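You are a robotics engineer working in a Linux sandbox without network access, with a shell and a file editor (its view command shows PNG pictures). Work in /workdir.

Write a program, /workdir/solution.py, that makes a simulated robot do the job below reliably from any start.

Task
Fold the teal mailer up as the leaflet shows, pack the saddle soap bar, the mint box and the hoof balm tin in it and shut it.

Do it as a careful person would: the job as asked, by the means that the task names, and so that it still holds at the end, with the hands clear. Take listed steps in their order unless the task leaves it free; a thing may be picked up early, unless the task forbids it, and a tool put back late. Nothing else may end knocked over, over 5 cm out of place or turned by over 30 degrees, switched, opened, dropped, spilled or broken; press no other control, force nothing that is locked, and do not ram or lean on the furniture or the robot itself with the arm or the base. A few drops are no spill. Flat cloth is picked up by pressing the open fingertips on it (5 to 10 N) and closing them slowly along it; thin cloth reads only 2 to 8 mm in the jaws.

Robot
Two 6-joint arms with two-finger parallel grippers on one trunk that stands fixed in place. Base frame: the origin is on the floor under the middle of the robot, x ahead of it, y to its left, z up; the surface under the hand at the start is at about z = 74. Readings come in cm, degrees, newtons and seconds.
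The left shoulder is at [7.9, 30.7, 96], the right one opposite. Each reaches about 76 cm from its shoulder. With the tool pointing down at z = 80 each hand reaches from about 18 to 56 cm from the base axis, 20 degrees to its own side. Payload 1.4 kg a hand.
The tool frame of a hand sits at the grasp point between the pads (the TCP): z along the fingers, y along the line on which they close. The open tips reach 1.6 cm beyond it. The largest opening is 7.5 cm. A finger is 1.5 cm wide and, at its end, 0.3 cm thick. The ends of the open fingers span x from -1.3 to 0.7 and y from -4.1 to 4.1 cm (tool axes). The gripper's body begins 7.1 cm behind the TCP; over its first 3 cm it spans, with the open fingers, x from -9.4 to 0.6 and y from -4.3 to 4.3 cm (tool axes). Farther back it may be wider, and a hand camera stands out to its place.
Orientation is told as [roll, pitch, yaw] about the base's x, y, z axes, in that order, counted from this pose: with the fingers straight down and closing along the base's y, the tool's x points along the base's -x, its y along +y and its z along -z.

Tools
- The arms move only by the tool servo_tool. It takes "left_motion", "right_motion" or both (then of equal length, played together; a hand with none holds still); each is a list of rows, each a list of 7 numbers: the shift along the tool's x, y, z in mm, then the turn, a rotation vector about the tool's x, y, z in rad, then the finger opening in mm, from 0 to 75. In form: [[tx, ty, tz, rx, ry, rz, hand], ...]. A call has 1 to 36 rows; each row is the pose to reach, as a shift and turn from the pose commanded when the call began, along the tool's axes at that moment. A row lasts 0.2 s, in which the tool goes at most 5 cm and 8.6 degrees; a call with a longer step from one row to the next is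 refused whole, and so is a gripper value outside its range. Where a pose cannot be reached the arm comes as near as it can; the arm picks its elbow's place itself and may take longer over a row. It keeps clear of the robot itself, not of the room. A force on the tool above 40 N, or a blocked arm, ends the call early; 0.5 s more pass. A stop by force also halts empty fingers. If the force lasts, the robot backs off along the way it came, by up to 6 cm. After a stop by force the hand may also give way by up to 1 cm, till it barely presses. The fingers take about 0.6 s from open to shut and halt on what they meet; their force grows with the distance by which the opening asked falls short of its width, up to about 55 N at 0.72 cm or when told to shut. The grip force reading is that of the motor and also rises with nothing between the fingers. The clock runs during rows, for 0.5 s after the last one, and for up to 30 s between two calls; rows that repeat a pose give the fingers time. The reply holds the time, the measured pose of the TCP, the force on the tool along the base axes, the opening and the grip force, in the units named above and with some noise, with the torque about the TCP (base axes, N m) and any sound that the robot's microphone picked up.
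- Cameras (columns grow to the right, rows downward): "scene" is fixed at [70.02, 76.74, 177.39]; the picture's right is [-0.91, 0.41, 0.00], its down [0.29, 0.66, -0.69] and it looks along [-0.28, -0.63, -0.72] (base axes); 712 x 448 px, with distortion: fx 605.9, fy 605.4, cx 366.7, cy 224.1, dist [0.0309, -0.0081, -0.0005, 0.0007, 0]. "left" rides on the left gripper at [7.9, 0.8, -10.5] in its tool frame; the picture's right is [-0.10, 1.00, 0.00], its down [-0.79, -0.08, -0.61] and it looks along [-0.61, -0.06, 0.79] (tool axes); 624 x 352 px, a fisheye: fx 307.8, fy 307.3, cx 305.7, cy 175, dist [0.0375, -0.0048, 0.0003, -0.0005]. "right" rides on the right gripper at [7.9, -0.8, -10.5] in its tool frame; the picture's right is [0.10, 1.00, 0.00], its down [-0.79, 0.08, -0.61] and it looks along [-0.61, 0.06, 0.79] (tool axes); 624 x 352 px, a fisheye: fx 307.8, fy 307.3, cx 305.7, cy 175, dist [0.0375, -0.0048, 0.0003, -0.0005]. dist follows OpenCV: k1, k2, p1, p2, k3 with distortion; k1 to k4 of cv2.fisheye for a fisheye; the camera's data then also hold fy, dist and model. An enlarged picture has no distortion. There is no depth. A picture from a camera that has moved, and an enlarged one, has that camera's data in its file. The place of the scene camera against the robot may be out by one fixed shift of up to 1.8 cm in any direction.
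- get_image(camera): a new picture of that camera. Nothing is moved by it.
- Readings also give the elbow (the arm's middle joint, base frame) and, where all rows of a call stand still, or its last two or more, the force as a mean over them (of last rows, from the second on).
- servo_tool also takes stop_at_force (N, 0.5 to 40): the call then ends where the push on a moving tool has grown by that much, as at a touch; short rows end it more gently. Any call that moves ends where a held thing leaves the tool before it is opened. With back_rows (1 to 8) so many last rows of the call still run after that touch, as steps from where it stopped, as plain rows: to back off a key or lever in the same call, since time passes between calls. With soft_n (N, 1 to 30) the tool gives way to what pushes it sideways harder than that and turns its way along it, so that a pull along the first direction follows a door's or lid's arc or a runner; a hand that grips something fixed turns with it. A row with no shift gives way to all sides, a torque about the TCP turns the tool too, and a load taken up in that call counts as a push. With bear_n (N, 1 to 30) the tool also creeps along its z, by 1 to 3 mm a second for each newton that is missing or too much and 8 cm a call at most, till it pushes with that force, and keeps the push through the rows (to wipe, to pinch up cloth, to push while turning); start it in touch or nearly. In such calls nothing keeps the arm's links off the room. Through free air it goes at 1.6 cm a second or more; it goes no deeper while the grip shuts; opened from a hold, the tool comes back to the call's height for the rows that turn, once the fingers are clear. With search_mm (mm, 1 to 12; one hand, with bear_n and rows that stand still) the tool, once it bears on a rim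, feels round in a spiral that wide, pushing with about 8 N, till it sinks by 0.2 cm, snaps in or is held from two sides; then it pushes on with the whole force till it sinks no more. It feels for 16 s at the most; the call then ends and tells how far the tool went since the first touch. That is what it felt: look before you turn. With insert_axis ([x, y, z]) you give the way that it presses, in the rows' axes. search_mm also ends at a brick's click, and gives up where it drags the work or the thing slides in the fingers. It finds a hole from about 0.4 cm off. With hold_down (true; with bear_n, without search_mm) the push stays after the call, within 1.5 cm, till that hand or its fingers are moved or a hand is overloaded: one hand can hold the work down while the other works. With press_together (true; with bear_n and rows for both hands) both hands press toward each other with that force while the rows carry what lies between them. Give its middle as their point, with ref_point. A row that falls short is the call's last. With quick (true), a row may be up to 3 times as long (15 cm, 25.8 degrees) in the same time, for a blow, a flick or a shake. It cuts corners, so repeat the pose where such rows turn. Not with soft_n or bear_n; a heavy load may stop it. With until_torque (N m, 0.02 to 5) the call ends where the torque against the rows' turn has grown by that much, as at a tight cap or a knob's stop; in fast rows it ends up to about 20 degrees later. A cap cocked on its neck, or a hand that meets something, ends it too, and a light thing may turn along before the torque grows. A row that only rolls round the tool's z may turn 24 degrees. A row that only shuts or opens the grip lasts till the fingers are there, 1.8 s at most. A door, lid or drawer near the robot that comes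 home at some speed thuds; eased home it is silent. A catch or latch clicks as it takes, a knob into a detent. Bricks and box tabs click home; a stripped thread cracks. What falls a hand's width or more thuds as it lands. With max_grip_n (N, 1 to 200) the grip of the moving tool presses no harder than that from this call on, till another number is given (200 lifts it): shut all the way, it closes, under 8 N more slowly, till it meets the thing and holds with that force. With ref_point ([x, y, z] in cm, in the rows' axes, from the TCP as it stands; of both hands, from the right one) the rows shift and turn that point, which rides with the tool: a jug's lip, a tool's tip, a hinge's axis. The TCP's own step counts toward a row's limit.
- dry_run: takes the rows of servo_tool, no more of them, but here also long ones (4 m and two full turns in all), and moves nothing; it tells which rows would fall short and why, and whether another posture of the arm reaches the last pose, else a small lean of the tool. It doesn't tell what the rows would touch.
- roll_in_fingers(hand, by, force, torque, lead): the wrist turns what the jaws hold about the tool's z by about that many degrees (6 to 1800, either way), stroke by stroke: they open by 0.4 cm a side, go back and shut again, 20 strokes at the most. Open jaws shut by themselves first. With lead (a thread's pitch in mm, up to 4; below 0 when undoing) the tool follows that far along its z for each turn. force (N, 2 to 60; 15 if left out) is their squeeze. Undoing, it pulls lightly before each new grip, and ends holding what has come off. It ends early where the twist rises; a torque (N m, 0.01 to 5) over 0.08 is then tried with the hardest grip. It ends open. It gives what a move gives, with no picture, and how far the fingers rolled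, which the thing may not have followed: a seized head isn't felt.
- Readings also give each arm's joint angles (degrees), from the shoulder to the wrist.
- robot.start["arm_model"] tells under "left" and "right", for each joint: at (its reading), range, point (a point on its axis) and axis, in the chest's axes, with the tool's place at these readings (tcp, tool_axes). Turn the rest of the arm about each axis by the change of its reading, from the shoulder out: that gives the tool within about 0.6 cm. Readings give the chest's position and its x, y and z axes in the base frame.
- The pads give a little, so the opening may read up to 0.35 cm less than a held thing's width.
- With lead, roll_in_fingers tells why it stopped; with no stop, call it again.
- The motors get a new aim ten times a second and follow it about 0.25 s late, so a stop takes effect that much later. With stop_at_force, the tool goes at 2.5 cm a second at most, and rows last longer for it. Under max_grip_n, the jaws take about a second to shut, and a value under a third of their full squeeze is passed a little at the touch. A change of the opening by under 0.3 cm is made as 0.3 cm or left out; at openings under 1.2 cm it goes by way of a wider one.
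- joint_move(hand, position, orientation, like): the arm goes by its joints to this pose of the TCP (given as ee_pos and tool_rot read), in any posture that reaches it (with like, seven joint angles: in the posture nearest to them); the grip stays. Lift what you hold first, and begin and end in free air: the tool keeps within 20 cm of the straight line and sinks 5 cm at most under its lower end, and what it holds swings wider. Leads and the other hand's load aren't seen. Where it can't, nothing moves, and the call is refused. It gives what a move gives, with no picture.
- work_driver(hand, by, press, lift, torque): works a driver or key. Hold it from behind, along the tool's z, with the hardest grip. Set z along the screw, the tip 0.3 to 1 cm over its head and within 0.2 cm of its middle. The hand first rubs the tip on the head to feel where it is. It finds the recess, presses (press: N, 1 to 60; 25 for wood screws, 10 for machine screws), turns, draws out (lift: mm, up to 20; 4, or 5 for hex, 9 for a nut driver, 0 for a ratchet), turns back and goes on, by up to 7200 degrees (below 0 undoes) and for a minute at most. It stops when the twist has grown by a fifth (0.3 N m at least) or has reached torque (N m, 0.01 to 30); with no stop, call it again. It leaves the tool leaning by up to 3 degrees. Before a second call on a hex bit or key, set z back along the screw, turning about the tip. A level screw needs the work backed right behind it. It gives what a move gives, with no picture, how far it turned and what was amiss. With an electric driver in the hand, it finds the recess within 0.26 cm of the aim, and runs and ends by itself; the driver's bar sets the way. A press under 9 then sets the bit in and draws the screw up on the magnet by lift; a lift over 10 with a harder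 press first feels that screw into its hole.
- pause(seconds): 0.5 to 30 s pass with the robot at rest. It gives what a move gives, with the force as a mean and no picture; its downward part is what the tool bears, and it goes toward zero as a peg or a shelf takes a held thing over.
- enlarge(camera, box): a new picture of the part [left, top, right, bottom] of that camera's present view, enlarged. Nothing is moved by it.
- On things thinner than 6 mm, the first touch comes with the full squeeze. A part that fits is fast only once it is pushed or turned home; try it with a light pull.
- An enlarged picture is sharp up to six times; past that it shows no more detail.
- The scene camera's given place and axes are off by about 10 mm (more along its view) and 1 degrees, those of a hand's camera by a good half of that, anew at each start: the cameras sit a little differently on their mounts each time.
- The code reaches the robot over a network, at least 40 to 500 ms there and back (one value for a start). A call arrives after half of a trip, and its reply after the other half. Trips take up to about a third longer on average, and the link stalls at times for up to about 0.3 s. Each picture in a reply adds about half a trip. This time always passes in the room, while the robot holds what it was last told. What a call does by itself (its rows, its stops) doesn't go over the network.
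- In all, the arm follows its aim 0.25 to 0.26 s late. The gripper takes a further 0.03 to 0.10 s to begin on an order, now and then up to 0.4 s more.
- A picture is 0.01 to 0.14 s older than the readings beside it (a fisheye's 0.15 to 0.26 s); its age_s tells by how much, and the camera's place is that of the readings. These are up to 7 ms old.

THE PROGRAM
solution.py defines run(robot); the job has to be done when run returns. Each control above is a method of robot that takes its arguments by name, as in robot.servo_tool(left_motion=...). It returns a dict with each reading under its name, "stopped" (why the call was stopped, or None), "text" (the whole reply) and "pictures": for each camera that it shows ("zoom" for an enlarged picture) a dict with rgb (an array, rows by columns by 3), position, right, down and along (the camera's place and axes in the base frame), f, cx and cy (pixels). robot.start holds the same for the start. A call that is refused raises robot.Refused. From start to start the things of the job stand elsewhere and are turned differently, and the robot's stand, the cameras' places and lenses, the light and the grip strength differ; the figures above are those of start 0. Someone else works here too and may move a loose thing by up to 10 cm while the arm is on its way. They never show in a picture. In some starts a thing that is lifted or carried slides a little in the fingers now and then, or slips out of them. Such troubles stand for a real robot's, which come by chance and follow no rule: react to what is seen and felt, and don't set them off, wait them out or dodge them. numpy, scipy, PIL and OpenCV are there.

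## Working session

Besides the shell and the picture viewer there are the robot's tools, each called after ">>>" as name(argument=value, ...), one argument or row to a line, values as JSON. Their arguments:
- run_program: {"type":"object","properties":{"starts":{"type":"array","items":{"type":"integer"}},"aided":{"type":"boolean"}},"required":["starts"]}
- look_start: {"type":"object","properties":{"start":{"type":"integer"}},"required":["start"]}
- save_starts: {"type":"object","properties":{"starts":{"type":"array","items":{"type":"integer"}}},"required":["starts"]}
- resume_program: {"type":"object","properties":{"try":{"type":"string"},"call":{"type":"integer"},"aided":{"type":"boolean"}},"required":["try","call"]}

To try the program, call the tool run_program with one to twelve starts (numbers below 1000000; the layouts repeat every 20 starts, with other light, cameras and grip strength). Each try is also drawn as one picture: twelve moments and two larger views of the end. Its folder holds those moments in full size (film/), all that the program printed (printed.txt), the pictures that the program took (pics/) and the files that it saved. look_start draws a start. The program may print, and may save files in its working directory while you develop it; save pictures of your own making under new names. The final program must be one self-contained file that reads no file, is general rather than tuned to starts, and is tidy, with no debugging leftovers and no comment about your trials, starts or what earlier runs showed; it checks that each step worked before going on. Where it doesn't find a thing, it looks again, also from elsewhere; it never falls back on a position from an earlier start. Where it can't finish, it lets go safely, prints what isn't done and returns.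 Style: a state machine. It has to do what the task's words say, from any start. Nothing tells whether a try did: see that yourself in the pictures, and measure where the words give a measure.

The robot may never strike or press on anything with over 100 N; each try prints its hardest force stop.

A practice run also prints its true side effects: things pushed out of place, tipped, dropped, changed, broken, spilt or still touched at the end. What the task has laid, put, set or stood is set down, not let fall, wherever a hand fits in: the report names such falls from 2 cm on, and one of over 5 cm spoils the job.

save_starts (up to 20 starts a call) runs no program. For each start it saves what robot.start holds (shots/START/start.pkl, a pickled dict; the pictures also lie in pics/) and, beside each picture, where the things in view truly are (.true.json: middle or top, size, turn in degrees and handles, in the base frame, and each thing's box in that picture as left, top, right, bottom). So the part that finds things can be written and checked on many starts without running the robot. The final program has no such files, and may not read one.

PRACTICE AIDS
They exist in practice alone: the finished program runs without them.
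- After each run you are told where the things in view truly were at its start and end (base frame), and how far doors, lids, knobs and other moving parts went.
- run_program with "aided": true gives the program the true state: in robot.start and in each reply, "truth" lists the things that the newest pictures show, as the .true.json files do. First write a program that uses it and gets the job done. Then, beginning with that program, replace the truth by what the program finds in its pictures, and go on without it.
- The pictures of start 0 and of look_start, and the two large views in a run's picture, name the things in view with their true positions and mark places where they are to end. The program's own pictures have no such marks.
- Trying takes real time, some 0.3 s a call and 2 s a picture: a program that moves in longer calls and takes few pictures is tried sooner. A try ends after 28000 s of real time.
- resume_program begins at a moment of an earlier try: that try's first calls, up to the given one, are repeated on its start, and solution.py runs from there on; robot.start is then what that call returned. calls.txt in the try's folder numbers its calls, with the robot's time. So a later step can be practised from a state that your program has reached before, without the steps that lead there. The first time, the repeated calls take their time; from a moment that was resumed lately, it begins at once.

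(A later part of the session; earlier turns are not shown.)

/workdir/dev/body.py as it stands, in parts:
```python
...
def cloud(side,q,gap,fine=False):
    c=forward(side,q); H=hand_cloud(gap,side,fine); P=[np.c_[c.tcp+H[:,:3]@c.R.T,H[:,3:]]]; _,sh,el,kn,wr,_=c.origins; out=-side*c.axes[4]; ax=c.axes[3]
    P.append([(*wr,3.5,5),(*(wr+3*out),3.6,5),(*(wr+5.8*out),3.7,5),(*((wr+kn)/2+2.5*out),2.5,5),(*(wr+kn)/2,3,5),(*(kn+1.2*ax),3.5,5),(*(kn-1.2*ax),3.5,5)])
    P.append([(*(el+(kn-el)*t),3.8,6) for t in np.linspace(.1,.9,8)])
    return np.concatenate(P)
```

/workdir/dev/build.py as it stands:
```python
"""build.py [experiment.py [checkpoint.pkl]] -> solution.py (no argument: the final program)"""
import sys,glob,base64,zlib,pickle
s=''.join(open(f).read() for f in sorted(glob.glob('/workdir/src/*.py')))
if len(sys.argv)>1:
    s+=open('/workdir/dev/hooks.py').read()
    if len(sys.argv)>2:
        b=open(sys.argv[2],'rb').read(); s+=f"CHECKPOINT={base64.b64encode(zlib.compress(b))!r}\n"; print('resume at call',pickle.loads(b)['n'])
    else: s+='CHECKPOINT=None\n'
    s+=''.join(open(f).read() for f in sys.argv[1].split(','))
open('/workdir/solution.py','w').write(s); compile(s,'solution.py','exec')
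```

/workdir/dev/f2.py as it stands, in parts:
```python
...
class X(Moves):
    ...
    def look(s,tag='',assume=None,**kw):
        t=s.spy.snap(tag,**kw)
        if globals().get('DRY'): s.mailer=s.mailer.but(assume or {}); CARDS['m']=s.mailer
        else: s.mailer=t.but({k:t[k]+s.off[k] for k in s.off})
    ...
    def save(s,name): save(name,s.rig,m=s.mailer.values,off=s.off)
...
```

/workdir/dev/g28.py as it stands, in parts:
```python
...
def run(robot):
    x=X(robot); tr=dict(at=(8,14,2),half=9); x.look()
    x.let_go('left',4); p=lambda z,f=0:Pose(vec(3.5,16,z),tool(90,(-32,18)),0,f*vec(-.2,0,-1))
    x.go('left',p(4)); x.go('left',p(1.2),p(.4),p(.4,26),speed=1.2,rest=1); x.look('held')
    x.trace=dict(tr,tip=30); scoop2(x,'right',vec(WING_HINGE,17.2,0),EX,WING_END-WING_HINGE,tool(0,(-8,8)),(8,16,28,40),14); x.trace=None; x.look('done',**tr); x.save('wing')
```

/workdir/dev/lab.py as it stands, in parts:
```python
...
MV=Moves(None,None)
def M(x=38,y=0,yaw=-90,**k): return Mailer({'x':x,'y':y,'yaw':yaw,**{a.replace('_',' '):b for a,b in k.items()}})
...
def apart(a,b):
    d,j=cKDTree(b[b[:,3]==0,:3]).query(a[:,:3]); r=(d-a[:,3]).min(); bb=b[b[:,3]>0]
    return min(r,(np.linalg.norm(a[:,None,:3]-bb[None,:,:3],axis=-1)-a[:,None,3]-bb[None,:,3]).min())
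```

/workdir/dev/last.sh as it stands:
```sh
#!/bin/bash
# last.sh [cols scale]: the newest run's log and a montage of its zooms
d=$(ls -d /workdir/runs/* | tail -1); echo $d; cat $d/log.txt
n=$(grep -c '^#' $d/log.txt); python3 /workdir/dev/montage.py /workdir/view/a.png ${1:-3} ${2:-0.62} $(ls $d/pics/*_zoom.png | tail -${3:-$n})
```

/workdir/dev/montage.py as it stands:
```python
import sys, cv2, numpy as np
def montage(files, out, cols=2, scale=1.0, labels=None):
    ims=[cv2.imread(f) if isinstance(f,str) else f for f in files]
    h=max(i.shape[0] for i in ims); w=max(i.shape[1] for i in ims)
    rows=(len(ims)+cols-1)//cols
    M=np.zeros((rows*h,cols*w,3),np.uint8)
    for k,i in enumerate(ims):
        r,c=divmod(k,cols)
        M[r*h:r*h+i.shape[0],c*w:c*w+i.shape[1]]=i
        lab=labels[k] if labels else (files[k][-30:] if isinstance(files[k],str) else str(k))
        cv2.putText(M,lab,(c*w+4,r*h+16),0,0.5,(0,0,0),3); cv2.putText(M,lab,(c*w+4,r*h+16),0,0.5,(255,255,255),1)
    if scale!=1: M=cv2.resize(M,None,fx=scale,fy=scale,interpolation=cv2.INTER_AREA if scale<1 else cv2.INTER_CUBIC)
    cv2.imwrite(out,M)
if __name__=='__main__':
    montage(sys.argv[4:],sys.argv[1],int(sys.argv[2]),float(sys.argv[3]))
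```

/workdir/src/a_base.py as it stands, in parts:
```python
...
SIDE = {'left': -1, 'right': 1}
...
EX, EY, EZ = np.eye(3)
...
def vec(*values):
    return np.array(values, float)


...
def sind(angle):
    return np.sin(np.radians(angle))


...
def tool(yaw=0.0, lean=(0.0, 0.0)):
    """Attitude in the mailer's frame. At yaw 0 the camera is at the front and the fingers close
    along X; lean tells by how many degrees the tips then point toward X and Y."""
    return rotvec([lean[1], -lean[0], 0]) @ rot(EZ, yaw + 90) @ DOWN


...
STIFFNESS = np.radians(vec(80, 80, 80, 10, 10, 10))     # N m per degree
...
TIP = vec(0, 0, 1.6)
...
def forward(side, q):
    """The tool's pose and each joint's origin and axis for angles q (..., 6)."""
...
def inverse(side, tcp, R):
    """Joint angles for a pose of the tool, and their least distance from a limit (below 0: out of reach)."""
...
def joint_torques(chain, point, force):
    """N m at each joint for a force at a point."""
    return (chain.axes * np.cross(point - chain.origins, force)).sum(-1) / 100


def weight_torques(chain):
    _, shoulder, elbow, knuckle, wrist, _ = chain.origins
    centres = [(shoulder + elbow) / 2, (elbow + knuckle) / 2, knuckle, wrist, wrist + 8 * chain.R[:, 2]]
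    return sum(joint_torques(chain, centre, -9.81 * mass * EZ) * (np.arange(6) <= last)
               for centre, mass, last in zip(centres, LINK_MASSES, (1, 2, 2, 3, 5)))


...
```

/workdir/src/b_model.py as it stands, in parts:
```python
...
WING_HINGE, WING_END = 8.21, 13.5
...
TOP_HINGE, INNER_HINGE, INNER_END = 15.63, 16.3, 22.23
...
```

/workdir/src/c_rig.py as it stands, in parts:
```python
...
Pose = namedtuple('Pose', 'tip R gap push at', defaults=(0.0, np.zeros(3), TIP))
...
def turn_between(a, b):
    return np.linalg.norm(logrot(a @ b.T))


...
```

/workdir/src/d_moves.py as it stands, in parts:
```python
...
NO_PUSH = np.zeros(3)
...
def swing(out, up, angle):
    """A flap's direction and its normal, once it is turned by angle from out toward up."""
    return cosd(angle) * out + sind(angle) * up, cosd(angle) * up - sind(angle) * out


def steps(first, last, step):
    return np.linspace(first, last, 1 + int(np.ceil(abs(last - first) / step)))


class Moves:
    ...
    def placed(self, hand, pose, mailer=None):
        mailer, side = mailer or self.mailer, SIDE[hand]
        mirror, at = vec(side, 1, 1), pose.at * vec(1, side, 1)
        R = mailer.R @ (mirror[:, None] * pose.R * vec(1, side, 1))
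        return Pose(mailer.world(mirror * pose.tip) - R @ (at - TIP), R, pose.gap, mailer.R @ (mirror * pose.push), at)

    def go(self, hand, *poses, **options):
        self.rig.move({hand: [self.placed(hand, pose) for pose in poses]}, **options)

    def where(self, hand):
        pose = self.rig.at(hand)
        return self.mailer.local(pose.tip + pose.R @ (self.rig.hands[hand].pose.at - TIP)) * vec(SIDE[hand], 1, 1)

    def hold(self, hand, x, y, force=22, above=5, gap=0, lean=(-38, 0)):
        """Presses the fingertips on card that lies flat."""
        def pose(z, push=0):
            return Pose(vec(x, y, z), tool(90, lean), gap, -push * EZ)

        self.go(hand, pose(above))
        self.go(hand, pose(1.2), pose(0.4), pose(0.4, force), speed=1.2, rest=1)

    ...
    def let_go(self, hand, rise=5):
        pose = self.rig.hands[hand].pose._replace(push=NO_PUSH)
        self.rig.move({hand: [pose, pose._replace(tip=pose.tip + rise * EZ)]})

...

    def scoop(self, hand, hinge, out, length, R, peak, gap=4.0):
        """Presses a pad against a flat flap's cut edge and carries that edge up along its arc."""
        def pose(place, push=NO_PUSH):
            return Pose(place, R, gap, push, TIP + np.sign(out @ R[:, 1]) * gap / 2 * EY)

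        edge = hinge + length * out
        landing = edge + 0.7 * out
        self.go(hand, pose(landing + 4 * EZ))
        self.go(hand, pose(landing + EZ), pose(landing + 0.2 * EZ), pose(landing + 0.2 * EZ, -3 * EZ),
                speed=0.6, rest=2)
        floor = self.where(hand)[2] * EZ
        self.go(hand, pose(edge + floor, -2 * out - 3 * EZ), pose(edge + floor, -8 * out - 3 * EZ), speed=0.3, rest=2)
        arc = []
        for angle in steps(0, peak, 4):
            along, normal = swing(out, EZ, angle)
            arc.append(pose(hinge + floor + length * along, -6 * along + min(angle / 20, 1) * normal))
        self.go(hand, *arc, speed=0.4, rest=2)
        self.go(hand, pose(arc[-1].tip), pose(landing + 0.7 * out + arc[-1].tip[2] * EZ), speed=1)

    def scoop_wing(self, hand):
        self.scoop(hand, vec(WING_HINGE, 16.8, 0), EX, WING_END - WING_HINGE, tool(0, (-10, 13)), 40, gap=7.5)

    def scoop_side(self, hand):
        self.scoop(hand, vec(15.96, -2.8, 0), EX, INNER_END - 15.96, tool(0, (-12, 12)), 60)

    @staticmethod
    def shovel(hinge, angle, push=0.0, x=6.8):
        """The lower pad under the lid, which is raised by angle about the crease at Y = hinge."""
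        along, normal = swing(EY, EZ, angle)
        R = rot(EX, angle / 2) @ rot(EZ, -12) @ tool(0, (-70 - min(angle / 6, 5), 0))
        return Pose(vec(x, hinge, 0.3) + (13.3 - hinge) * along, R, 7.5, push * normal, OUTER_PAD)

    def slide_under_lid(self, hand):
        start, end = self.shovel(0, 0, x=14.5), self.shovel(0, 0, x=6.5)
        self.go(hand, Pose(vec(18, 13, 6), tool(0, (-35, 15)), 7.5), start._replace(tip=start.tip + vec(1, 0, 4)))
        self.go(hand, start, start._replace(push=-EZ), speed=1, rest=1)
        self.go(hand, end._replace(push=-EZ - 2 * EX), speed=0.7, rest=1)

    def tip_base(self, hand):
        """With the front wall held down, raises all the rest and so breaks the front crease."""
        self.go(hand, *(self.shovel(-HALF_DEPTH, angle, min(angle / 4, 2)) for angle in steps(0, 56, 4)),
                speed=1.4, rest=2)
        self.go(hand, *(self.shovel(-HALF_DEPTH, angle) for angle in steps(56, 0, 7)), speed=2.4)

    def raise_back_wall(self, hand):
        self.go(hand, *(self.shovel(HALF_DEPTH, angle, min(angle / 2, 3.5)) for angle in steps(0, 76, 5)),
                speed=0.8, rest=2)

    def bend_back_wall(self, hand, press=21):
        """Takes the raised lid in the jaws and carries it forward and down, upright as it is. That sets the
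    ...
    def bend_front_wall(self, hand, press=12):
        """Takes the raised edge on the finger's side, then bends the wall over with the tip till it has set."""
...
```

>>> resume_program(
  try="053_start7",
  call=51,
  aided=true,
)

```text
start 7: the program ran to its end; ended at 112 s after 4 calls; force stops 0; side effects: prize box lid is still touched; picture: runs/054_start7/film.png
truly, at the start (base frame, cm): teal mailer middle [38.3, -1.0, 74.1], turned -90.0 degrees; saddle soap bar middle [64.7, 21.2, 74.9], turned -48.0 degrees; teal mailer inside top [38.7, -1.0, 74.3], turned -90.0 degrees; mint box middle [52.5, 30.1, 74.8], turned 78.0 degrees; hoof balm tin middle [36.5, -51.7, 74.9], turned 162.0 degrees; teal mailer right front ear middle [30.0, -12.2, 74.1], turned to -0.0 degrees (shut 90.0, open 0.0); teal mailer right outer wall middle [38.2, -13.5, 74.1], turned to -0.0 degrees (shut 90.0, open 0.0); teal mailer right wall top middle [38.2, -17.0, 74.1], turned to -0.0 degrees (shut 90.0, open 0.0); teal mailer left front ear middle [30.2, 10.3, 74.1], turned to -0.0 degrees (shut 90.0, open 0.0); teal mailer front wall middle [30.0, -1.0, 74.1], turned to 0.0 degrees (shut 90.0, open 0.0); teal mailer right inner wall middle [38.2, -20.4, 74.1], turned to -0.0 degrees (shut 90.0, open 0.0); teal mailer left outer wall middle [38.3, 11.5, 74.1], turned to -0.0 degrees (shut 90.0, open 0.0); teal mailer left wall top middle [38.3, 15.0, 74.1], turned to -0.0 degrees (shut 90.0, open 0.0); teal mailer left inner wall middle [38.4, 18.4, 74.1], turned to -0.0 degrees (shut 90.0, open 0.0); teal mailer right back ear middle [46.4, -12.3, 74.1], turned to 0.0 degrees (shut 90.0, open 0.0); teal mailer left back ear middle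 [46.5, 10.2, 74.1], turned to 0.0 degrees (shut 90.0, open 0.0)
truly, at the end (base frame, cm): teal mailer middle [38.1, -0.8, 74.2], turned -99.0 degrees; saddle soap bar middle [64.7, 21.2, 74.9], turned -48.0 degrees; teal mailer inside top [38.5, -0.8, 74.3], turned -99.0 degrees; mint box middle [52.5, 30.1, 74.8], turned 78.0 degrees; hoof balm tin middle [36.5, -51.7, 74.9], turned 162.0 degrees; teal mailer lid middle [54.3, -3.4, 74.1], turned to 0.0 degrees (shut 90.0, open 0.0); teal mailer left lid wing middle [56.0, 6.9, 74.2], turned to 0.1 degrees (shut 90.0, open 0.0); teal mailer back wall middle [46.3, -2.1, 74.1], turned to -0.0 degrees (shut 90.0, open 0.0); teal mailer tuck flap middle [62.0, -4.7, 74.2], turned to 0.0 degrees (shut 90.0, open 0.0); teal mailer left back ear middle [48.0, 9.0, 74.2], turned to 0.1 degrees (shut 90.0, open 0.0); teal mailer right back ear middle [44.3, -13.2, 74.2], turned to 0.0 degrees (shut 90.0, open 0.0); teal mailer right lid wing middle [52.6, -13.8, 74.2], turned to 0.0 degrees (shut 90.0, open 0.0); teal mailer right outer wall middle [36.0, -13.1, 74.2], turned to 0.0 degrees (shut 90.0, open 0.0); teal mailer right wall top middle [35.5, -16.5, 74.2], turned to 0.1 degrees (shut 90.0, open 0.0); teal mailer right inner wall middle [34.9, -19.9, 74.2], turned to -0.0 degrees (shut 90.0, open 0.0); teal mailer left outer wall middle [40.1, 11.6, 74.2], turned to 0.0 degrees (shut 90.0, open 0.0)
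truly, parts that move: teal mailer right front ear turns from 90 (shut) to 0 (open) degrees: -0 at the start, -0 to -0 on the way, 0 at the end; teal mailer right outer wall turns from 90 (shut) to 0 (open) degrees: -0 at the start, -0 to -0 on the way, 0 at the end; teal mailer right wall top turns from 90 (shut) to 0 (open) degrees: -0 at the start, -0 to 0.1 on the way, 0.1 at the end; teal mailer left front ear turns from 90 (shut) to 0 (open) degrees: -0 at the start, -0 to -0 on the way, 0 at the end; teal mailer front wall turns from 90 (shut) to 0 (open) degrees: 0 at the start, 0 to 0 on the way, -0 at the end; teal mailer right inner wall turns from 90 (shut) to 0 (open) degrees: -0 at the start, -0 to -0 on the way, -0 at the end; teal mailer left outer wall turns from 90 (shut) to 0 (open) degrees: -0 at the start, -0 to -0 on the way, 0 at the end; teal mailer left wall top turns from 90 (shut) to 0 (open) degrees: -0 at the start, -0 to 0.1 on the way, 0.1 at the end
```

```bash
cd /workdir; dev/last.sh 5 0.42 | grep -v '#tip'
```

```text
/workdir/runs/054_start7
#52 t102  M(38.1,-0.8,-99) tilt0  ? lid,tuck
   ! 55 stopped in row 16 (left hand): the arm was blocked (hand on something outside); the commanded pose is now the measured one []
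('held')
                       ~~~~^^^^^^^^^^^^^^^^^^^^^^^^^^^^^^^^^^^^^^^^^^^^^^^
  File "solution.py", line 914, in go
    super().go(hand,*poses,**o)
    ~~~~~~~~~~^^^^^^^^^^^^^^^^^
  File "solution.py", line 612, in go
    self.rig.move({hand: [self.placed(hand, pose) for pose in poses]}, **options)
    ~~~~~~~~~~~~~^^^^^^^^^^^^^^^^^^^^^^^^^^^^^^^^^^^^^^^^^^^^^^^^^^^^^^^^^^^^^^^^
  File "solution.py", line 525, in move
    self.play({hand: poses + poses[-1:] * rest for hand, poses in steps.items()}, **options)
    ~~~~~~~~~^^^^^^^^^^^^^^^^^^^^^^^^^^^^^^^^^^^^^^^^^^^^^^^^^^^^^^^^^^^^^^^^^^^^^^^^^^^^^^^
  File "solution.py", line 533, in play
    aims = self.send(aims, options)
  File "solution.py", line 561, in send
    raise Setback(trouble)
<run_path>.Setback: stopped in row 16 (left hand): the arm was blocked (hand on something outside); the commanded pose is now the measured one
```

View /workdir/view/a.png

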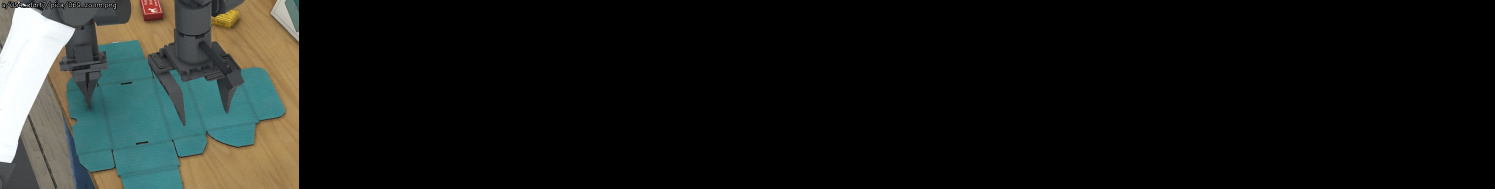

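```bash
cd /workdir; cat > /tmp/t3.py <<'E'
exec(open('/workdir/dev/lab.py').read())
def off(p,m,hand):
    w=MV.placed(hand,p,m); s=SIDE[hand]; q=inverse(s,w.tip-w.R@TIP,w.R)[0]; c=forward(s,q); tq=joint_torques(c,c.tcp+c.R@w.at,w.push); g=tq/STIFFNESS; c2=forward(s,q+g)
    print(q.round(0),'give',g.round(1),'tcp',round(np.linalg.norm(c2.tcp-c.tcp),1),'rot',round(turn_between(c2.R,c.R),1),'Nm',(tq-weight_torques(c)).round(1))
m=M(38.1,-.8,-99)
off(Pose(vec(3.5,16,.4),tool(90,(-32,18)),0,24*vec(-.2,0,-1)),m,'left')
m0=M(38.3,-1,-90)
off(Pose(vec(5,14,.4),tool(90,(-30,0)),3,22*vec(0,0,-1)),m0,'left')
off(Pose(vec(5.5,3.5,.4),tool(90,(-38,0)),0,25*vec(0,0,-1)),m0,'left')
off(Pose(vec(7.5,1.5,2),tool(0,(-60,0)),0,31*vec(0,-.42,-.9)),M(40),'right')
off(Pose(vec(6,15.5,.4),tool(90,(-25,8)),0,19*vec(-.33,0,-1)),m,'left')
off(Pose(vec(13.5,17.2,0),tool(0,(-8,8)),7.5,vec(-14,0,-3),TIP+3.75*EY*-1),m,'right')
E
python3 /tmp/t3.py; cat runs/054_start7/calls.txt | tail -3 | cut -c1-300
```

```text
[ 28.  57.  77.  17.  67. -65.] give [ 1.8  9.2  5.2 12.9 -0.3  1.9] tcp 17.3 rot 28.0 Nm [ 2.5  1.4  2.5  1.7 -0.2  0.3]
[ 24.  62.  62.  43.  63. -63.] give [ 0.   8.   4.3  4.9  5.9 -0. ] tcp 11.9 rot 18.2 Nm [ 0.  -0.7  1.3  0.6  0.8 -0. ]
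[ 26.  41. 107.  13.  57. -58.] give [ 0.   7.4  4.3  8.4  9.4 -0. ] tcp 12.3 rot 22.2 Nm [ 0.   1.2  2.2  1.1  1.4 -0. ]
[ 10.  52. 103.   8.  31.  19.] give [ 2.1  9.2  6.5 12.5 20.7 -6.1] tcp 16.4 rot 31.8 Nm [ 2.9  3.2  5.8  1.9  3.2 -1.1]
[ 27.  64.  57.  43.  69. -69.] give [ 2.3  7.   3.6  3.4 -3.4  0.7] tcp 10.6 rot 14.8 Nm [ 3.3 -2.4  0.1  0.3 -0.8  0.1]
[16. 63. 59. 48. 86. 25.] give [  4.4   0.1  -0.9  -9.  -13.4   3.5] tcp 9.0 rot 17.2 Nm [  6.2 -11.9  -6.1  -1.8  -2.4   0.6]
53 104.9 s servo_tool
54 107.7 s servo_tool
55 112.2 s servo_tool
```

```bash
cd /workdir
sed -i 's/Pose(vec(3.5,16,z),tool(90,(-32,18)),0,f\*vec(-.2,0,-1))/Pose(vec(6.5,15.5,z),tool(90,(-28,8)),0,f*vec(-.28,0,-1))/; s/p(.4,26)/p(.4,21)/' dev/g28.py
python3 dev/build.py dev/f2.py,dev/g28.py runs/053_start7/ck_held.pkl; python3 dev/dry.py
```

```text
resume at call 51
time 29
okscoop2:927 aims 1.4@7/10 finger/finger
scoop2:933 aims 0.1@3/6 body/finger
scoop2:933 aims 0.1@0/5 body/finger
scoop2:933 aims 0.1@1/6 body/finger
scoop2:933 reach 7.9@3/6 r [18. 63. 49. 56. 86. 26.]; aims 0.3@0/6 body/finger
scoop2:934 reach 7.9@0/9 r [18. 63. 49. 56. 86. 26.]; aims 2.0@0/9 finger/finger
```

```bash
cd /workdir; cat > /tmp/t4.py <<'E'
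exec(open('/workdir/dev/lab.py').read())
def both(p,m,hand):
    w=MV.placed(hand,p,m); s=SIDE[hand]; q=inverse(s,w.tip-w.R@TIP,w.R)[0]; c=forward(s,q); g=joint_torques(c,c.tcp+c.R@w.at,w.push)/STIFFNESS
    return cloud(s,q,p.gap),cloud(s,q+g,p.gap),np.linalg.norm(forward(s,q+g).tcp-c.tcp)
m=M(38.1,-.8,-99)
for X,lean,lat in ((6.5,-28,.28),(7.5,-38,.28),(7.5,-38,.1),(7.5,-28,.1),(11,-30,.28)):
  L=both(Pose(vec(X,15.5,.4),tool(90,(lean,8)),0,21*vec(-lat,0,-1)),m,'left')
  for gap in (7.5,3,0):
    r=[]
    for a in (0,40):
        al,n=swing(EX,EZ,a); R=both(Pose(vec(8.21,17.2,0)+5.3*al,tool(0,(-8,8)),gap,-14*al+1.5*n,TIP-gap/2*EY),m,'right')
        r+=[apart(L[1],R[1]),apart(L[0],R[1]),apart(L[1],R[0])]
    print(X,lean,lat,gap,np.round(r,1),round(L[2],1))
E
python3 /tmp/t4.py
```

```text
6.5 -28 0.28 7.5 [2.2 0.6 8.  1.9 1.1 7.4] 11.9
6.5 -28 0.28 3 [ 5.   4.9 12.2  4.7  5.2 11.4] 11.9
6.5 -28 0.28 0 [ 7.1  6.4 13.9  7.7  6.8 14. ] 11.9
7.5 -38 0.28 7.5 [ 4.5  3.4 11.1  3.8  4.  10.3] 12.3
7.5 -38 0.28 3 [ 7.4  8.  15.3  7.7  8.3 14.5] 12.3
7.5 -38 0.28 0 [ 9.9  9.6 16.8 10.9 10.  17.3] 12.3
7.5 -38 0.1 7.5 [ 5.7  3.4 12.8  5.3  4.  12. ] 12.9
7.5 -38 0.1 3 [ 8.9  8.  17.   9.4  8.3 16.2] 12.9
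7.5 -38 0.1 0 [11.5  9.6 18.6 12.5 10.  19. ] 12.9
7.5 -28 0.1 7.5 [ 3.8  1.4 10.6  3.3  2.   9.9] 12.3
7.5 -28 0.1 3 [ 7.   5.9 14.9  7.2  6.2 14. ] 12.3
7.5 -28 0.1 0 [ 9.4  7.4 16.5 10.3  7.8 16.5] 12.3
11 -30 0.28 7.5 [ 5.   5.2 12.3  4.6  5.8 11.5] 11.6
11 -30 0.28 3 [ 8.3  9.8 16.5  8.9 10.1 15.7] 11.6
11 -30 0.28 0 [11.1 11.4 17.8 12.1 11.8 18.1] 11.6
```

```bash
cd /workdir; sed -i 's/vec(6.5,15.5,z),tool(90,(-28,8))/vec(7,15.5,z),tool(90,(-33,8))/; s/tool(0,(-8,8)),(8,16,28,40),14)/tool(0,(-10,8)),(8,16,28,40),14,gap=3.5)/' dev/g28.py
python3 dev/build.py dev/f2.py,dev/g28.py runs/053_start7/ck_held.pkl; python3 dev/dry.py
```

```text
resume at call 51
time 29
ok
```

>>> resume_program(
  try="053_start7",
  call=51,
  aided=true,
)

```text
start 7: the program ran to its end; ended at 137 s after 24 calls; force stops 0; side effects: prize box lid is still touched; picture: runs/055_start7/film.png
truly, at the start (base frame, cm): teal mailer middle [38.3, -1.0, 74.1], turned -90.0 degrees; saddle soap bar middle [64.7, 21.2, 74.9], turned -48.0 degrees; teal mailer inside top [38.7, -1.0, 74.3], turned -90.0 degrees; mint box middle [52.5, 30.1, 74.8], turned 78.0 degrees; hoof balm tin middle [36.5, -51.7, 74.9], turned 162.0 degrees; teal mailer right front ear middle [30.0, -12.2, 74.1], turned to -0.0 degrees (shut 90.0, open 0.0); teal mailer right outer wall middle [38.2, -13.5, 74.1], turned to -0.0 degrees (shut 90.0, open 0.0); teal mailer right wall top middle [38.2, -17.0, 74.1], turned to -0.0 degrees (shut 90.0, open 0.0); teal mailer left front ear middle [30.2, 10.3, 74.1], turned to -0.0 degrees (shut 90.0, open 0.0); teal mailer front wall middle [30.0, -1.0, 74.1], turned to 0.0 degrees (shut 90.0, open 0.0); teal mailer right inner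 wall middle [38.2, -20.4, 74.1], turned to -0.0 degrees (shut 90.0, open 0.0); teal mailer left outer wall middle [38.3, 11.5, 74.1], turned to -0.0 degrees (shut 90.0, open 0.0); teal mailer left wall top middle [38.3, 15.0, 74.1], turned to -0.0 degrees (shut 90.0, open 0.0); teal mailer left inner wall middle [38.4, 18.4, 74.1], turned to -0.0 degrees (shut 90.0, open 0.0); teal mailer right back ear middle [46.4, -12.3, 74.1], turned to 0.0 degrees (shut 90.0, open 0.0); teal mailer left back ear middle [46.5, 10.2, 74.1], turned to 0.0 degrees (shut 90.0, open 0.0)
truly, at the end (base frame, cm): teal mailer middle [38.1, -0.8, 74.2], turned -99.0 degrees; saddle soap bar middle [64.7, 21.2, 74.9], turned -48.0 degrees; teal mailer inside top [38.5, -0.8, 74.3], turned -99.0 degrees; mint box middle [52.5, 30.1, 74.8], turned 78.0 degrees; hoof balm tin middle [36.5, -51.7, 74.9], turned 162.0 degrees; teal mailer left lid wing middle [56.0, 6.9, 74.2], turned to 0.2 degrees (shut 90.0, open 0.0); teal mailer right lid wing middle [52.6, -13.8, 74.3], turned to 4.0 degrees (shut 90.0, open 0.0); teal mailer left back ear middle [48.0, 9.0, 74.2], turned to 0.1 degrees (shut 90.0, open 0.0); teal mailer lid middle [54.3, -3.4, 74.1], turned to 0.0 degrees (shut 90.0, open 0.0); teal mailer right back ear middle [44.3, -13.2, 74.2], turned to 0.0 degrees (shut 90.0, open 0.0); teal mailer back wall middle [46.3, -2.1, 74.1], turned to -0.0 degrees (shut 90.0, open 0.0); teal mailer tuck flap middle [62.0, -4.7, 74.2], turned to 0.0 degrees (shut 90.0, open 0.0); teal mailer left outer wall middle [40.1, 11.6, 74.2], turned to 0.0 degrees (shut 90.0, open 0.0); teal mailer left wall top middle [40.7, 15.0, 74.2], turned to 0.1 degrees (shut 90.0, open 0.0); teal mailer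 right outer wall middle [36.0, -13.1, 74.2], turned to -0.0 degrees (shut 90.0, open 0.0); teal mailer right wall top middle [35.5, -16.5, 74.2], turned to 0.1 degrees (shut 90.0, open 0.0)
truly, parts that move: teal mailer right front ear turns from 90 (shut) to 0 (open) degrees: -0 at the start, -0 to -0 on the way, 0 at the end; teal mailer right outer wall turns from 90 (shut) to 0 (open) degrees: -0 at the start, -0 to -0 on the way, -0 at the end; teal mailer right wall top turns from 90 (shut) to 0 (open) degrees: -0 at the start, -0 to 0.1 on the way, 0.1 at the end; teal mailer left front ear turns from 90 (shut) to 0 (open) degrees: -0 at the start, -0 to -0 on the way, 0 at the end; teal mailer front wall turns from 90 (shut) to 0 (open) degrees: 0 at the start, 0 to 0 on the way, -0 at the end; teal mailer right inner wall turns from 90 (shut) to 0 (open) degrees: -0 at the start, -0 to -0 on the way, -0 at the end; teal mailer left outer wall turns from 90 (shut) to 0 (open) degrees: -0 at the start, -0 to -0 on the way, 0 at the end; teal mailer left wall top turns from 90 (shut) to 0 (open) degrees: -0 at the start, -0 to 0.1 on the way, 0.1 at the end
```

```bash
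cd /workdir; dev/last.sh 5 0.42 | grep -v '#tip'
```

```text
/workdir/runs/055_start7
#52 t102  M(38.1,-0.8,-99) tilt0  ? lid,tuck
#56 t111 held M(38.1,-0.8,-99) tilt0  ? front
#60 t122 r[13.  17.   0.1] e[-0.5 -0.2  0.1] g3.66/6 M(38.1,-0.8,-99) tilt0  ? front
#63 t125 r[13.  17.   0.2] e[-0.5 -0.2 -0.5] g3.66/6 M(38.1,-0.8,-99) tilt0 rw=2 ? front
#66 t128 r[13.  17.   0.3] e[-0.3 -0.2 -1.1] g3.66/6 M(38.1,-0.8,-99) tilt0 rw=3 ? front
#69 t130 r[13.  17.   0.7] e[ 0.2 -0.2 -1.8] g3.66/6 M(38.1,-0.8,-99) tilt0 rw=9 ? front
#72 t133 r[12.9 17.   1.4] e[ 0.6 -0.2 -2. ] g3.63/6 M(38.1,-0.8,-99) tilt0 rw=16 ? front
#75 t136 done M(38.1,-0.8,-99) tilt0 rw=4 ? front
saved wing call 75
```

View /workdir/view/a.png

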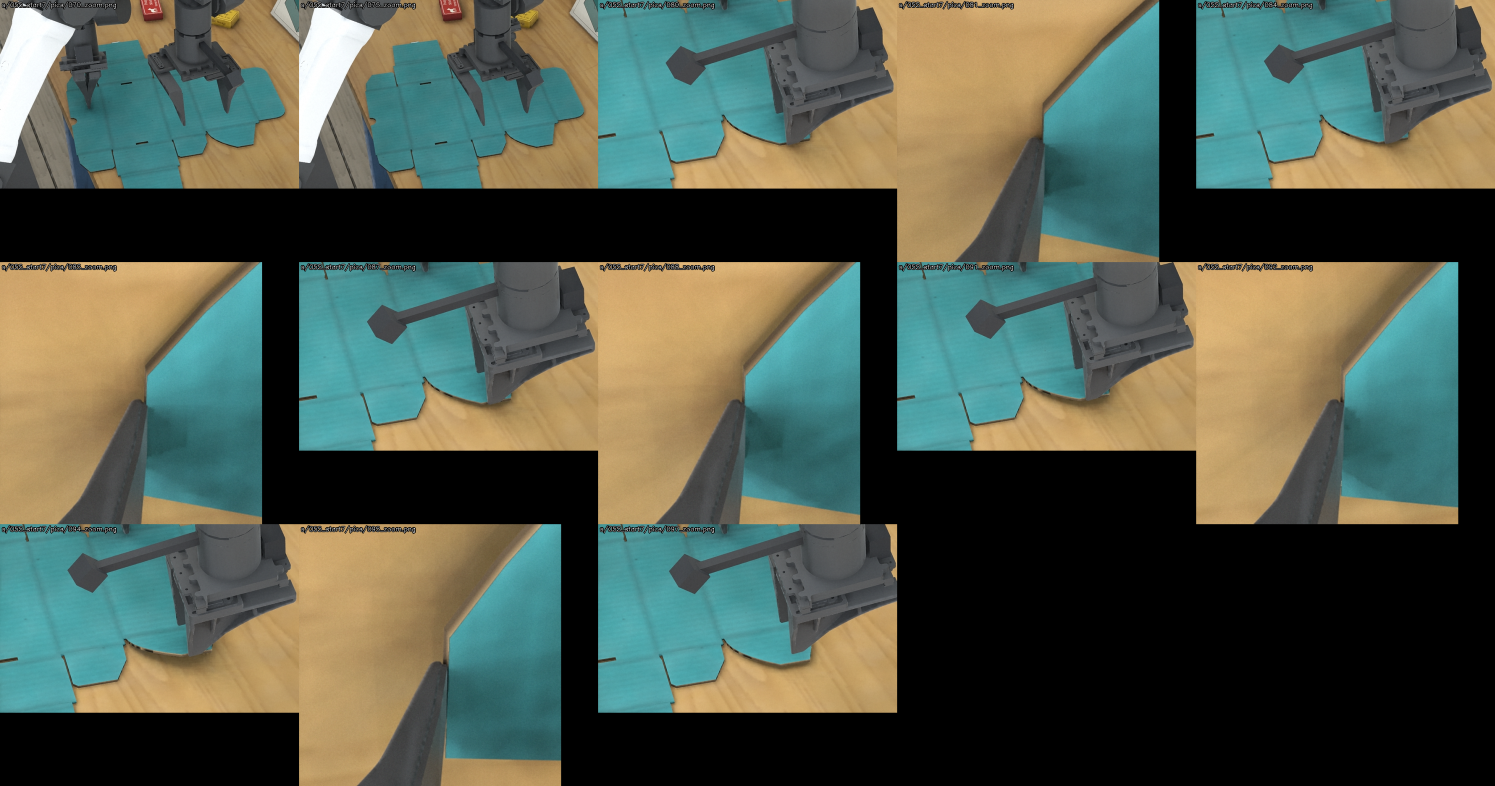

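```bash
cd /workdir
python3 - <<'E'
s=open('src/d_moves.py').read()
a=s.index('    def scoop(self'); b=s.index('    @staticmethod\n    def shovel')
s=s[:a]+'''    def scoop(self, hand, hinge, length, lean, peak, press=10):
        """Presses a pad against a flat flap's cut edge and carries that edge up along its arc."""
        def pose(place, push=NO_PUSH):
            return Pose(place, tool(0, lean), 3.5, push, TIP - 1.75 * EY)

        def arc(angle):
            push = -press * swing(EX, EZ, angle / 3)[0] + min(angle / 6, 1.5) * EZ
            return pose(hinge + length * swing(EX, EZ, angle)[0], push)

        landing = hinge + (length + 0.7) * EX
        self.go(hand, pose(landing + 3 * EZ))
        self.go(hand, pose(landing + EZ), pose(landing + 0.2 * EZ), pose(landing + 0.2 * EZ, -3 * EZ),
                speed=0.6, rest=2)
        hinge = hinge + self.where(hand)[2] * EZ
        self.go(hand, pose(arc(0).tip, -2 * EX - 3 * EZ), pose(arc(0).tip, -press * EX - 3 * EZ), arc(0), speed=0.3)
        for angle in steps(10, peak + 10, 6):
            self.go(hand, arc(angle), speed=0.3, rest=1)
            out, _, up = self.where(hand) - hinge
            if up > length * sind(peak) or np.hypot(out, up) < length - 2:
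                break
        place = self.where(hand)
        self.go(hand, pose(place), pose(landing + 0.7 * EX + up * EZ), speed=1)
        return np.hypot(out, up) > length - 2

    def scoop_wing(self, hand):
        return self.scoop(hand, vec(WING_HINGE, 17.2, 0), WING_END - WING_HINGE, (-10, 8), 32)

    def scoop_side(self, hand):
        return self.scoop(hand, vec(15.96, -2.8, 0), INNER_END - 15.96, (-12, 12), 45)

'''+s[b:]
s=s.replace('''    def hold(self, hand, x, y, force=22, above=5, gap=0, lean=(-38, 0)):
        """Presses the fingertips on card that lies flat."""
        def pose(z, push=0):
            return Pose(vec(x, y, z), tool(90, lean), gap, -push * EZ)
''','''    def hold(self, hand, x, y, force=22, above=5, lean=(-38, 0), brace=0.0):
        """Presses the fingertips on card that lies flat; brace is the share that pushes toward the other hand."""
        def pose(z, push=0):
            return Pose(vec(x, y, z), tool(90, lean), 0, -push * vec(brace, 0, 1))
''')
open('src/d_moves.py','w').write(s)
E
cat > dev/g26.py <<'E'
@logged
def run(robot):
    x=X(robot); tr=dict(at=(2,3,4),half=17); x.look()
    x.let_go('left',4); x.hold('left',7,15.5,21,3,(-33,8),.2); x.trace=dict(at=(8,14,2),half=9); print(x.scoop_wing('right')); x.trace=None; x.look('wing',{'right wing':14},**tr)
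    x.slide_under_lid('right'); x.let_go('left',3); x.hold('left',2,-7.4,22,above=2.5,lean=(-30,0))
    x.tip_base('right'); x.look('down',**tr); x.let_go('left',5)
    x.hold('left',5.5,-1.5,25,above=4,lean=(-38,12)); x.look('held',{'front':19},**tr); x.save('held')
    x.trace=tr; x.raise_back_wall('right'); x.bend_back_wall('right'); x.trace=None; x.look('back',{'back':88,'lid':-30},**tr); x.save('back')
    x.let_go('left',3); x.hold('left',5.5,1.8,25,above=3); x.go('right',Pose(vec(18,-4,10),tool(70,(-38,5)),0)); x.look('held',**tr)
    x.bend_front_wall('right'); x.let_go('left',10); x.go('right',Pose(vec(20,-3,12),tool(30,(-35,0)),0)); x.look('front',{'front':86},**tr); x.save('walls')
E
python3 dev/build.py dev/f2.py,dev/g26.py runs/053_start7/ck_held.pkl; python3 dev/dry.py
```

```text
resume at call 51
time 135
okraise_back_wall:715 reach 1.8@16/19 r [ 10.  44. 140. -86.  37.  47.]
bend_back_wall:730 reach 6.6@0/13 r [  9.  42. 140. -81.  35.  41.]
bend_back_wall:733 platform -0.0@10/12 rcamera
bend_back_wall:735 platform 1.3@0/18 rcamera
bend_front_wall:765 platform 0.1@18/20 rbody
bend_front_wall:767 platform 1.5@0/28 rbody
```

```bash
cd /workdir; sed -i 's/WING_END - WING_HINGE, (-10, 8), 32)/WING_END - WING_HINGE, (-10, 15), 32)/' src/d_moves.py; sed -i "s/    x.let_go('left',4); x.hold('left',7,15.5/    x.hold('left',7,15.5/" dev/g26.py
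python3 dev/build.py dev/f2.py,dev/g26.py runs/017_start7/ck_cal.pkl; python3 dev/dry.py
```

```text
resume at call 41
time 132
okbend_back_wall:737 reach 4.6@5/6 r [ -1.  50.  69.  83.  27. -93.]
```

>>> resume_program(
  try="017_start7",
  call=41,
  aided=true,
)

```text
start 7: the program ran to its end; ended at 225 s after 61 calls; force stops 0; side effects: none; picture: runs/056_start7/film.png
truly, at the start (base frame, cm): teal mailer middle [38.3, -1.0, 74.1], turned -90.0 degrees; saddle soap bar middle [64.7, 21.2, 74.9], turned -48.0 degrees; teal mailer inside top [38.7, -1.0, 74.3], turned -90.0 degrees; mint box middle [52.5, 30.1, 74.8], turned 78.0 degrees; hoof balm tin middle [36.5, -51.7, 74.9], turned 162.0 degrees; teal mailer right front ear middle [30.0, -12.2, 74.1], turned to -0.0 degrees (shut 90.0, open 0.0); teal mailer right outer wall middle [38.2, -13.5, 74.1], turned to -0.0 degrees (shut 90.0, open 0.0); teal mailer right wall top middle [38.2, -17.0, 74.1], turned to -0.0 degrees (shut 90.0, open 0.0); teal mailer left front ear middle [30.2, 10.3, 74.1], turned to -0.0 degrees (shut 90.0, open 0.0); teal mailer front wall middle [30.0, -1.0, 74.1], turned to 0.0 degrees (shut 90.0, open 0.0); teal mailer right inner wall middle [38.2, -20.4, 74.1], turned to -0.0 degrees (shut 90.0, open 0.0); teal mailer left outer wall middle [38.3, 11.5, 74.1], turned to -0.0 degrees (shut 90.0, open 0.0); teal mailer left wall top middle [38.3, 15.0, 74.1], turned to -0.0 degrees (shut 90.0, open 0.0); teal mailer left inner wall middle [38.4, 18.4, 74.1], turned to -0.0 degrees (shut 90.0, open 0.0); teal mailer right back ear middle [46.4, -12.3, 74.1], turned to 0.0 degrees (shut 90.0, open 0.0); teal mailer left back ear middle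 [46.5, 10.2, 74.1], turned to 0.0 degrees (shut 90.0, open 0.0)
truly, at the end (base frame, cm): teal mailer middle [37.5, 1.2, 74.1], turned -89.0 degrees; saddle soap bar middle [64.7, 21.2, 74.9], turned -48.0 degrees; teal mailer inside top [37.9, 1.2, 74.3], turned -89.0 degrees; mint box middle [52.5, 30.1, 74.8], turned 78.0 degrees; hoof balm tin middle [36.5, -51.7, 74.9], turned 162.0 degrees; teal mailer left outer wall middle [37.2, 13.7, 74.2], turned to 0.4 degrees (shut 90.0, open 0.0); teal mailer right inner wall middle [37.9, -18.2, 74.2], turned to -0.0 degrees (shut 90.0, open 0.0); teal mailer left back ear middle [45.4, 12.7, 74.2], turned to 1.0 degrees (shut 90.0, open 0.0); teal mailer right wall top middle [37.9, -14.8, 74.2], turned to -0.0 degrees (shut 90.0, open 0.0); teal mailer back wall middle [45.8, 1.4, 74.2], turned to 0.0 degrees (shut 90.0, open 0.0); teal mailer left wall top middle [37.2, 17.2, 74.2], turned to -0.0 degrees (shut 90.0, open 0.0); teal mailer right outer wall middle [37.8, -11.3, 74.2], turned to 0.3 degrees (shut 90.0, open 0.0); teal mailer left front ear middle [29.1, 12.3, 74.2], turned to 0.8 degrees (shut 90.0, open 0.0); teal mailer right front ear middle [29.6, -10.2, 74.2], turned to 0.0 degrees (shut 90.0, open 0.0); teal mailer front wall middle [29.2, 1.0, 74.2], turned to 1.0 degrees (shut 90.0, open 0.0); teal mailer left inner wall middle [37.1, 20.6, 74.2], turned to -0.0 degrees (shut 90.0, open 0.0)
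truly, parts that move: teal mailer right front ear turns from 90 (shut) to 0 (open) degrees: -0 at the start, -0 to 0.1 on the way, 0 at the end; teal mailer right outer wall turns from 90 (shut) to 0 (open) degrees: -0 at the start, -0.1 to 0.4 on the way, 0.3 at the end; teal mailer right wall top turns from 90 (shut) to 0 (open) degrees: -0 at the start, -0 to -0 on the way, -0 at the end; teal mailer left front ear turns from 90 (shut) to 0 (open) degrees: -0 at the start, -0 to 0.8 on the way, 0.8 at the end; teal mailer front wall turns from 90 (shut) to 0 (open) degrees: 0 at the start, 0 to 1 on the way, 1 at the end; teal mailer right inner wall turns from 90 (shut) to 0 (open) degrees: -0 at the start, -0 to -0 on the way, -0 at the end; teal mailer left outer wall turns from 90 (shut) to 0 (open) degrees: -0 at the start, -0 to 0.9 on the way, 0.4 at the end; teal mailer left wall top turns from 90 (shut) to 0 (open) degrees: -0 at the start, -0 to -0 on the way, -0 at the end
```

```bash
cd /workdir; dev/last.sh 5 0.42 15
```

```text
/workdir/runs/056_start7
#42 t80  M(38.3,-1.0,-90) tilt0  ? back,lid,tuck
#47 t95 r[14.2 16.9  0.1] e[-0.  -0.3 -0.1] g3.54/0 M(38.3,-1.0,-90) tilt0  ? front
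#49 t98 r[13.1 16.9  0.2] e[-0.4 -0.3  0.1] g3.63/5 M(38.3,-1.0,-90) tilt0  ? front
#51 t100 r[13.1 16.9  0.4] e[-0.3 -0.3 -0.5] g3.63/5 M(38.3,-1.0,-90) tilt0 rw=3 ? front
#53 t102 r[13.  16.9  1. ] e[-0.3 -0.3 -0.5] g3.63/5 M(38.3,-1.0,-90) tilt0 rw=9 ? front
#55 t104 r[12.9 16.9  1.5] e[-0.2 -0.3 -0.5] g3.63/4 M(38.3,-1.0,-90) tilt0 rw=14 ? front
#57 t106 r[12.6 16.9  2.3] e[-0.3 -0.3 -0.1] g3.63/4 M(38.3,-1.0,-90) tilt0 rw=25 ? front
#59 t108 r[12.  16.8  3.5] e[-0.7 -0.4  0.6] g3.60/4 M(38.3,-1.0,-90) tilt0 rw=44 ? front
True
#61 t110 wing M(38.3,-1.0,-90) tilt0 rw=43 ? front
#70 t135 down M(37.3,1.5,-89) tilt0 lfe=1 rw=8 ? 
#74 t144 held M(37.5,1.3,-89) tilt0 lfe=1 lbe=1 rw=8 ? 
saved held call 74
#76 t150 r[6.2 5.3 7.7] e[-0.6 -1.8 -0.5] g7.50/0 M(37.5,1.3,-89) tilt0 lfe=1 lbe=1 rw~8 ? lid,tuck
#78 t154 r[6.5 2.6 3.5] e[-0.3 -3.1 -0.6] g7.50/0 M(37.5,1.3,-89) tilt0 lfe=1 lbe=1 rw~8 ? lid,tuck
#80 t157 r[6.5 2.8 4.1] e[-0.3 -2.9 -0. ] g0.00/40 M(37.5,1.3,-89) tilt0 lfe=1 lbe=1 rw=21 ? lid,tuck
#82 t162 r[ 7.9 -2.1  0.7] e[ 1.1 -4.1 -1.9] g0.00/40 M(37.5,1.3,-89) tilt0 lfe=1 lbe=1 rw~21 ? back,lid,tuck
#84 t165 r[ 13.  -10.5  -4.5] e[  6.2 -12.2  -6.6] g0.00/39 M(37.5,1.3,-89) tilt0 lfe=1 lbe=1 rw~21 ? lid,tuck
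#89 t181 back M(37.5,1.3,-89) tilt0 lfe=1 lbe=1 rw~21 ? lid,tuck
saved back call 89
#94 t192 held M(37.5,1.2,-89) tilt0 lfe=1 lbe=1 rw~21 ? lid,tuck
#102 t224 front M(37.5,1.2,-89) tilt0 front=1 lfe=1 lbe=1 rw~21 ? lid,tuck
saved walls call 102
```

View /workdir/view/a.png

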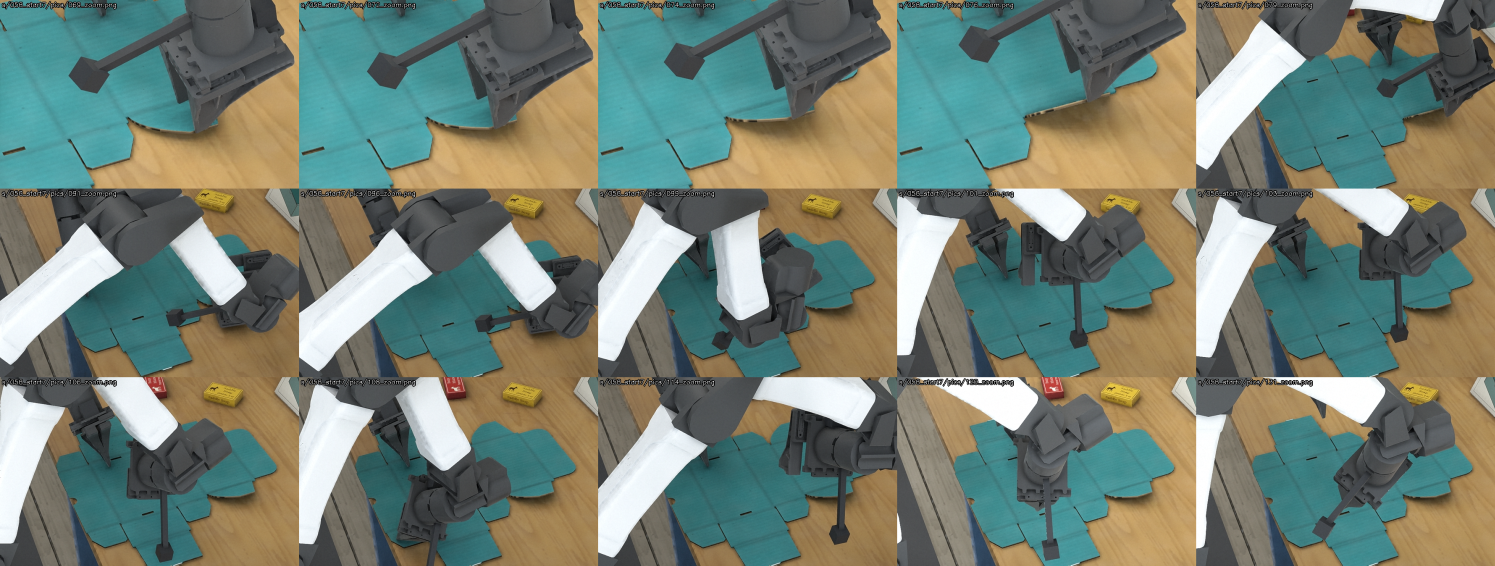

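```bash
cd /workdir; ls runs/056_start7/film | head -20; sed -n '60,72p' runs/056_start7/calls.txt; python3 - <<'E'
from PIL import Image
import glob
f=sorted(glob.glob('/workdir/runs/056_start7/pics/*_zoom.png'))
print([x[-12:] for x in f[-13:-8]])
ims=[Image.open(x).convert('RGB') for x in f[-11:-9]]
W=sum(i.width for i in ims); o=Image.new('RGB',(W,ims[0].height)); x=0
for i in ims: o.paste(i,(x,0)); x+=i.width
o.save('/workdir/view/b.png')
E
```

```text
00_80s.png
01_93s.png
02_98s.png
03_110s.png
04_116s.png
05_133s.png
06_141s.png
07_162s.png
08_173s.png
09_197s.png
10_213s.png
11_225s.png
60 110.1 s servo_tool
61 110.3 s enlarge
62 113.8 s servo_tool
63 116.0 s servo_tool
64 119.4 s servo_tool
65 122.4 s servo_tool
66 125.2 s servo_tool
67 128.5 s servo_tool
68 132.7 s servo_tool
69 135.3 s servo_tool
70 135.5 s enlarge
71 138.8 s servo_tool
72 140.6 s servo_tool
['074_zoom.png', '076_zoom.png', '079_zoom.png', '091_zoom.png', '096_zoom.png']
```

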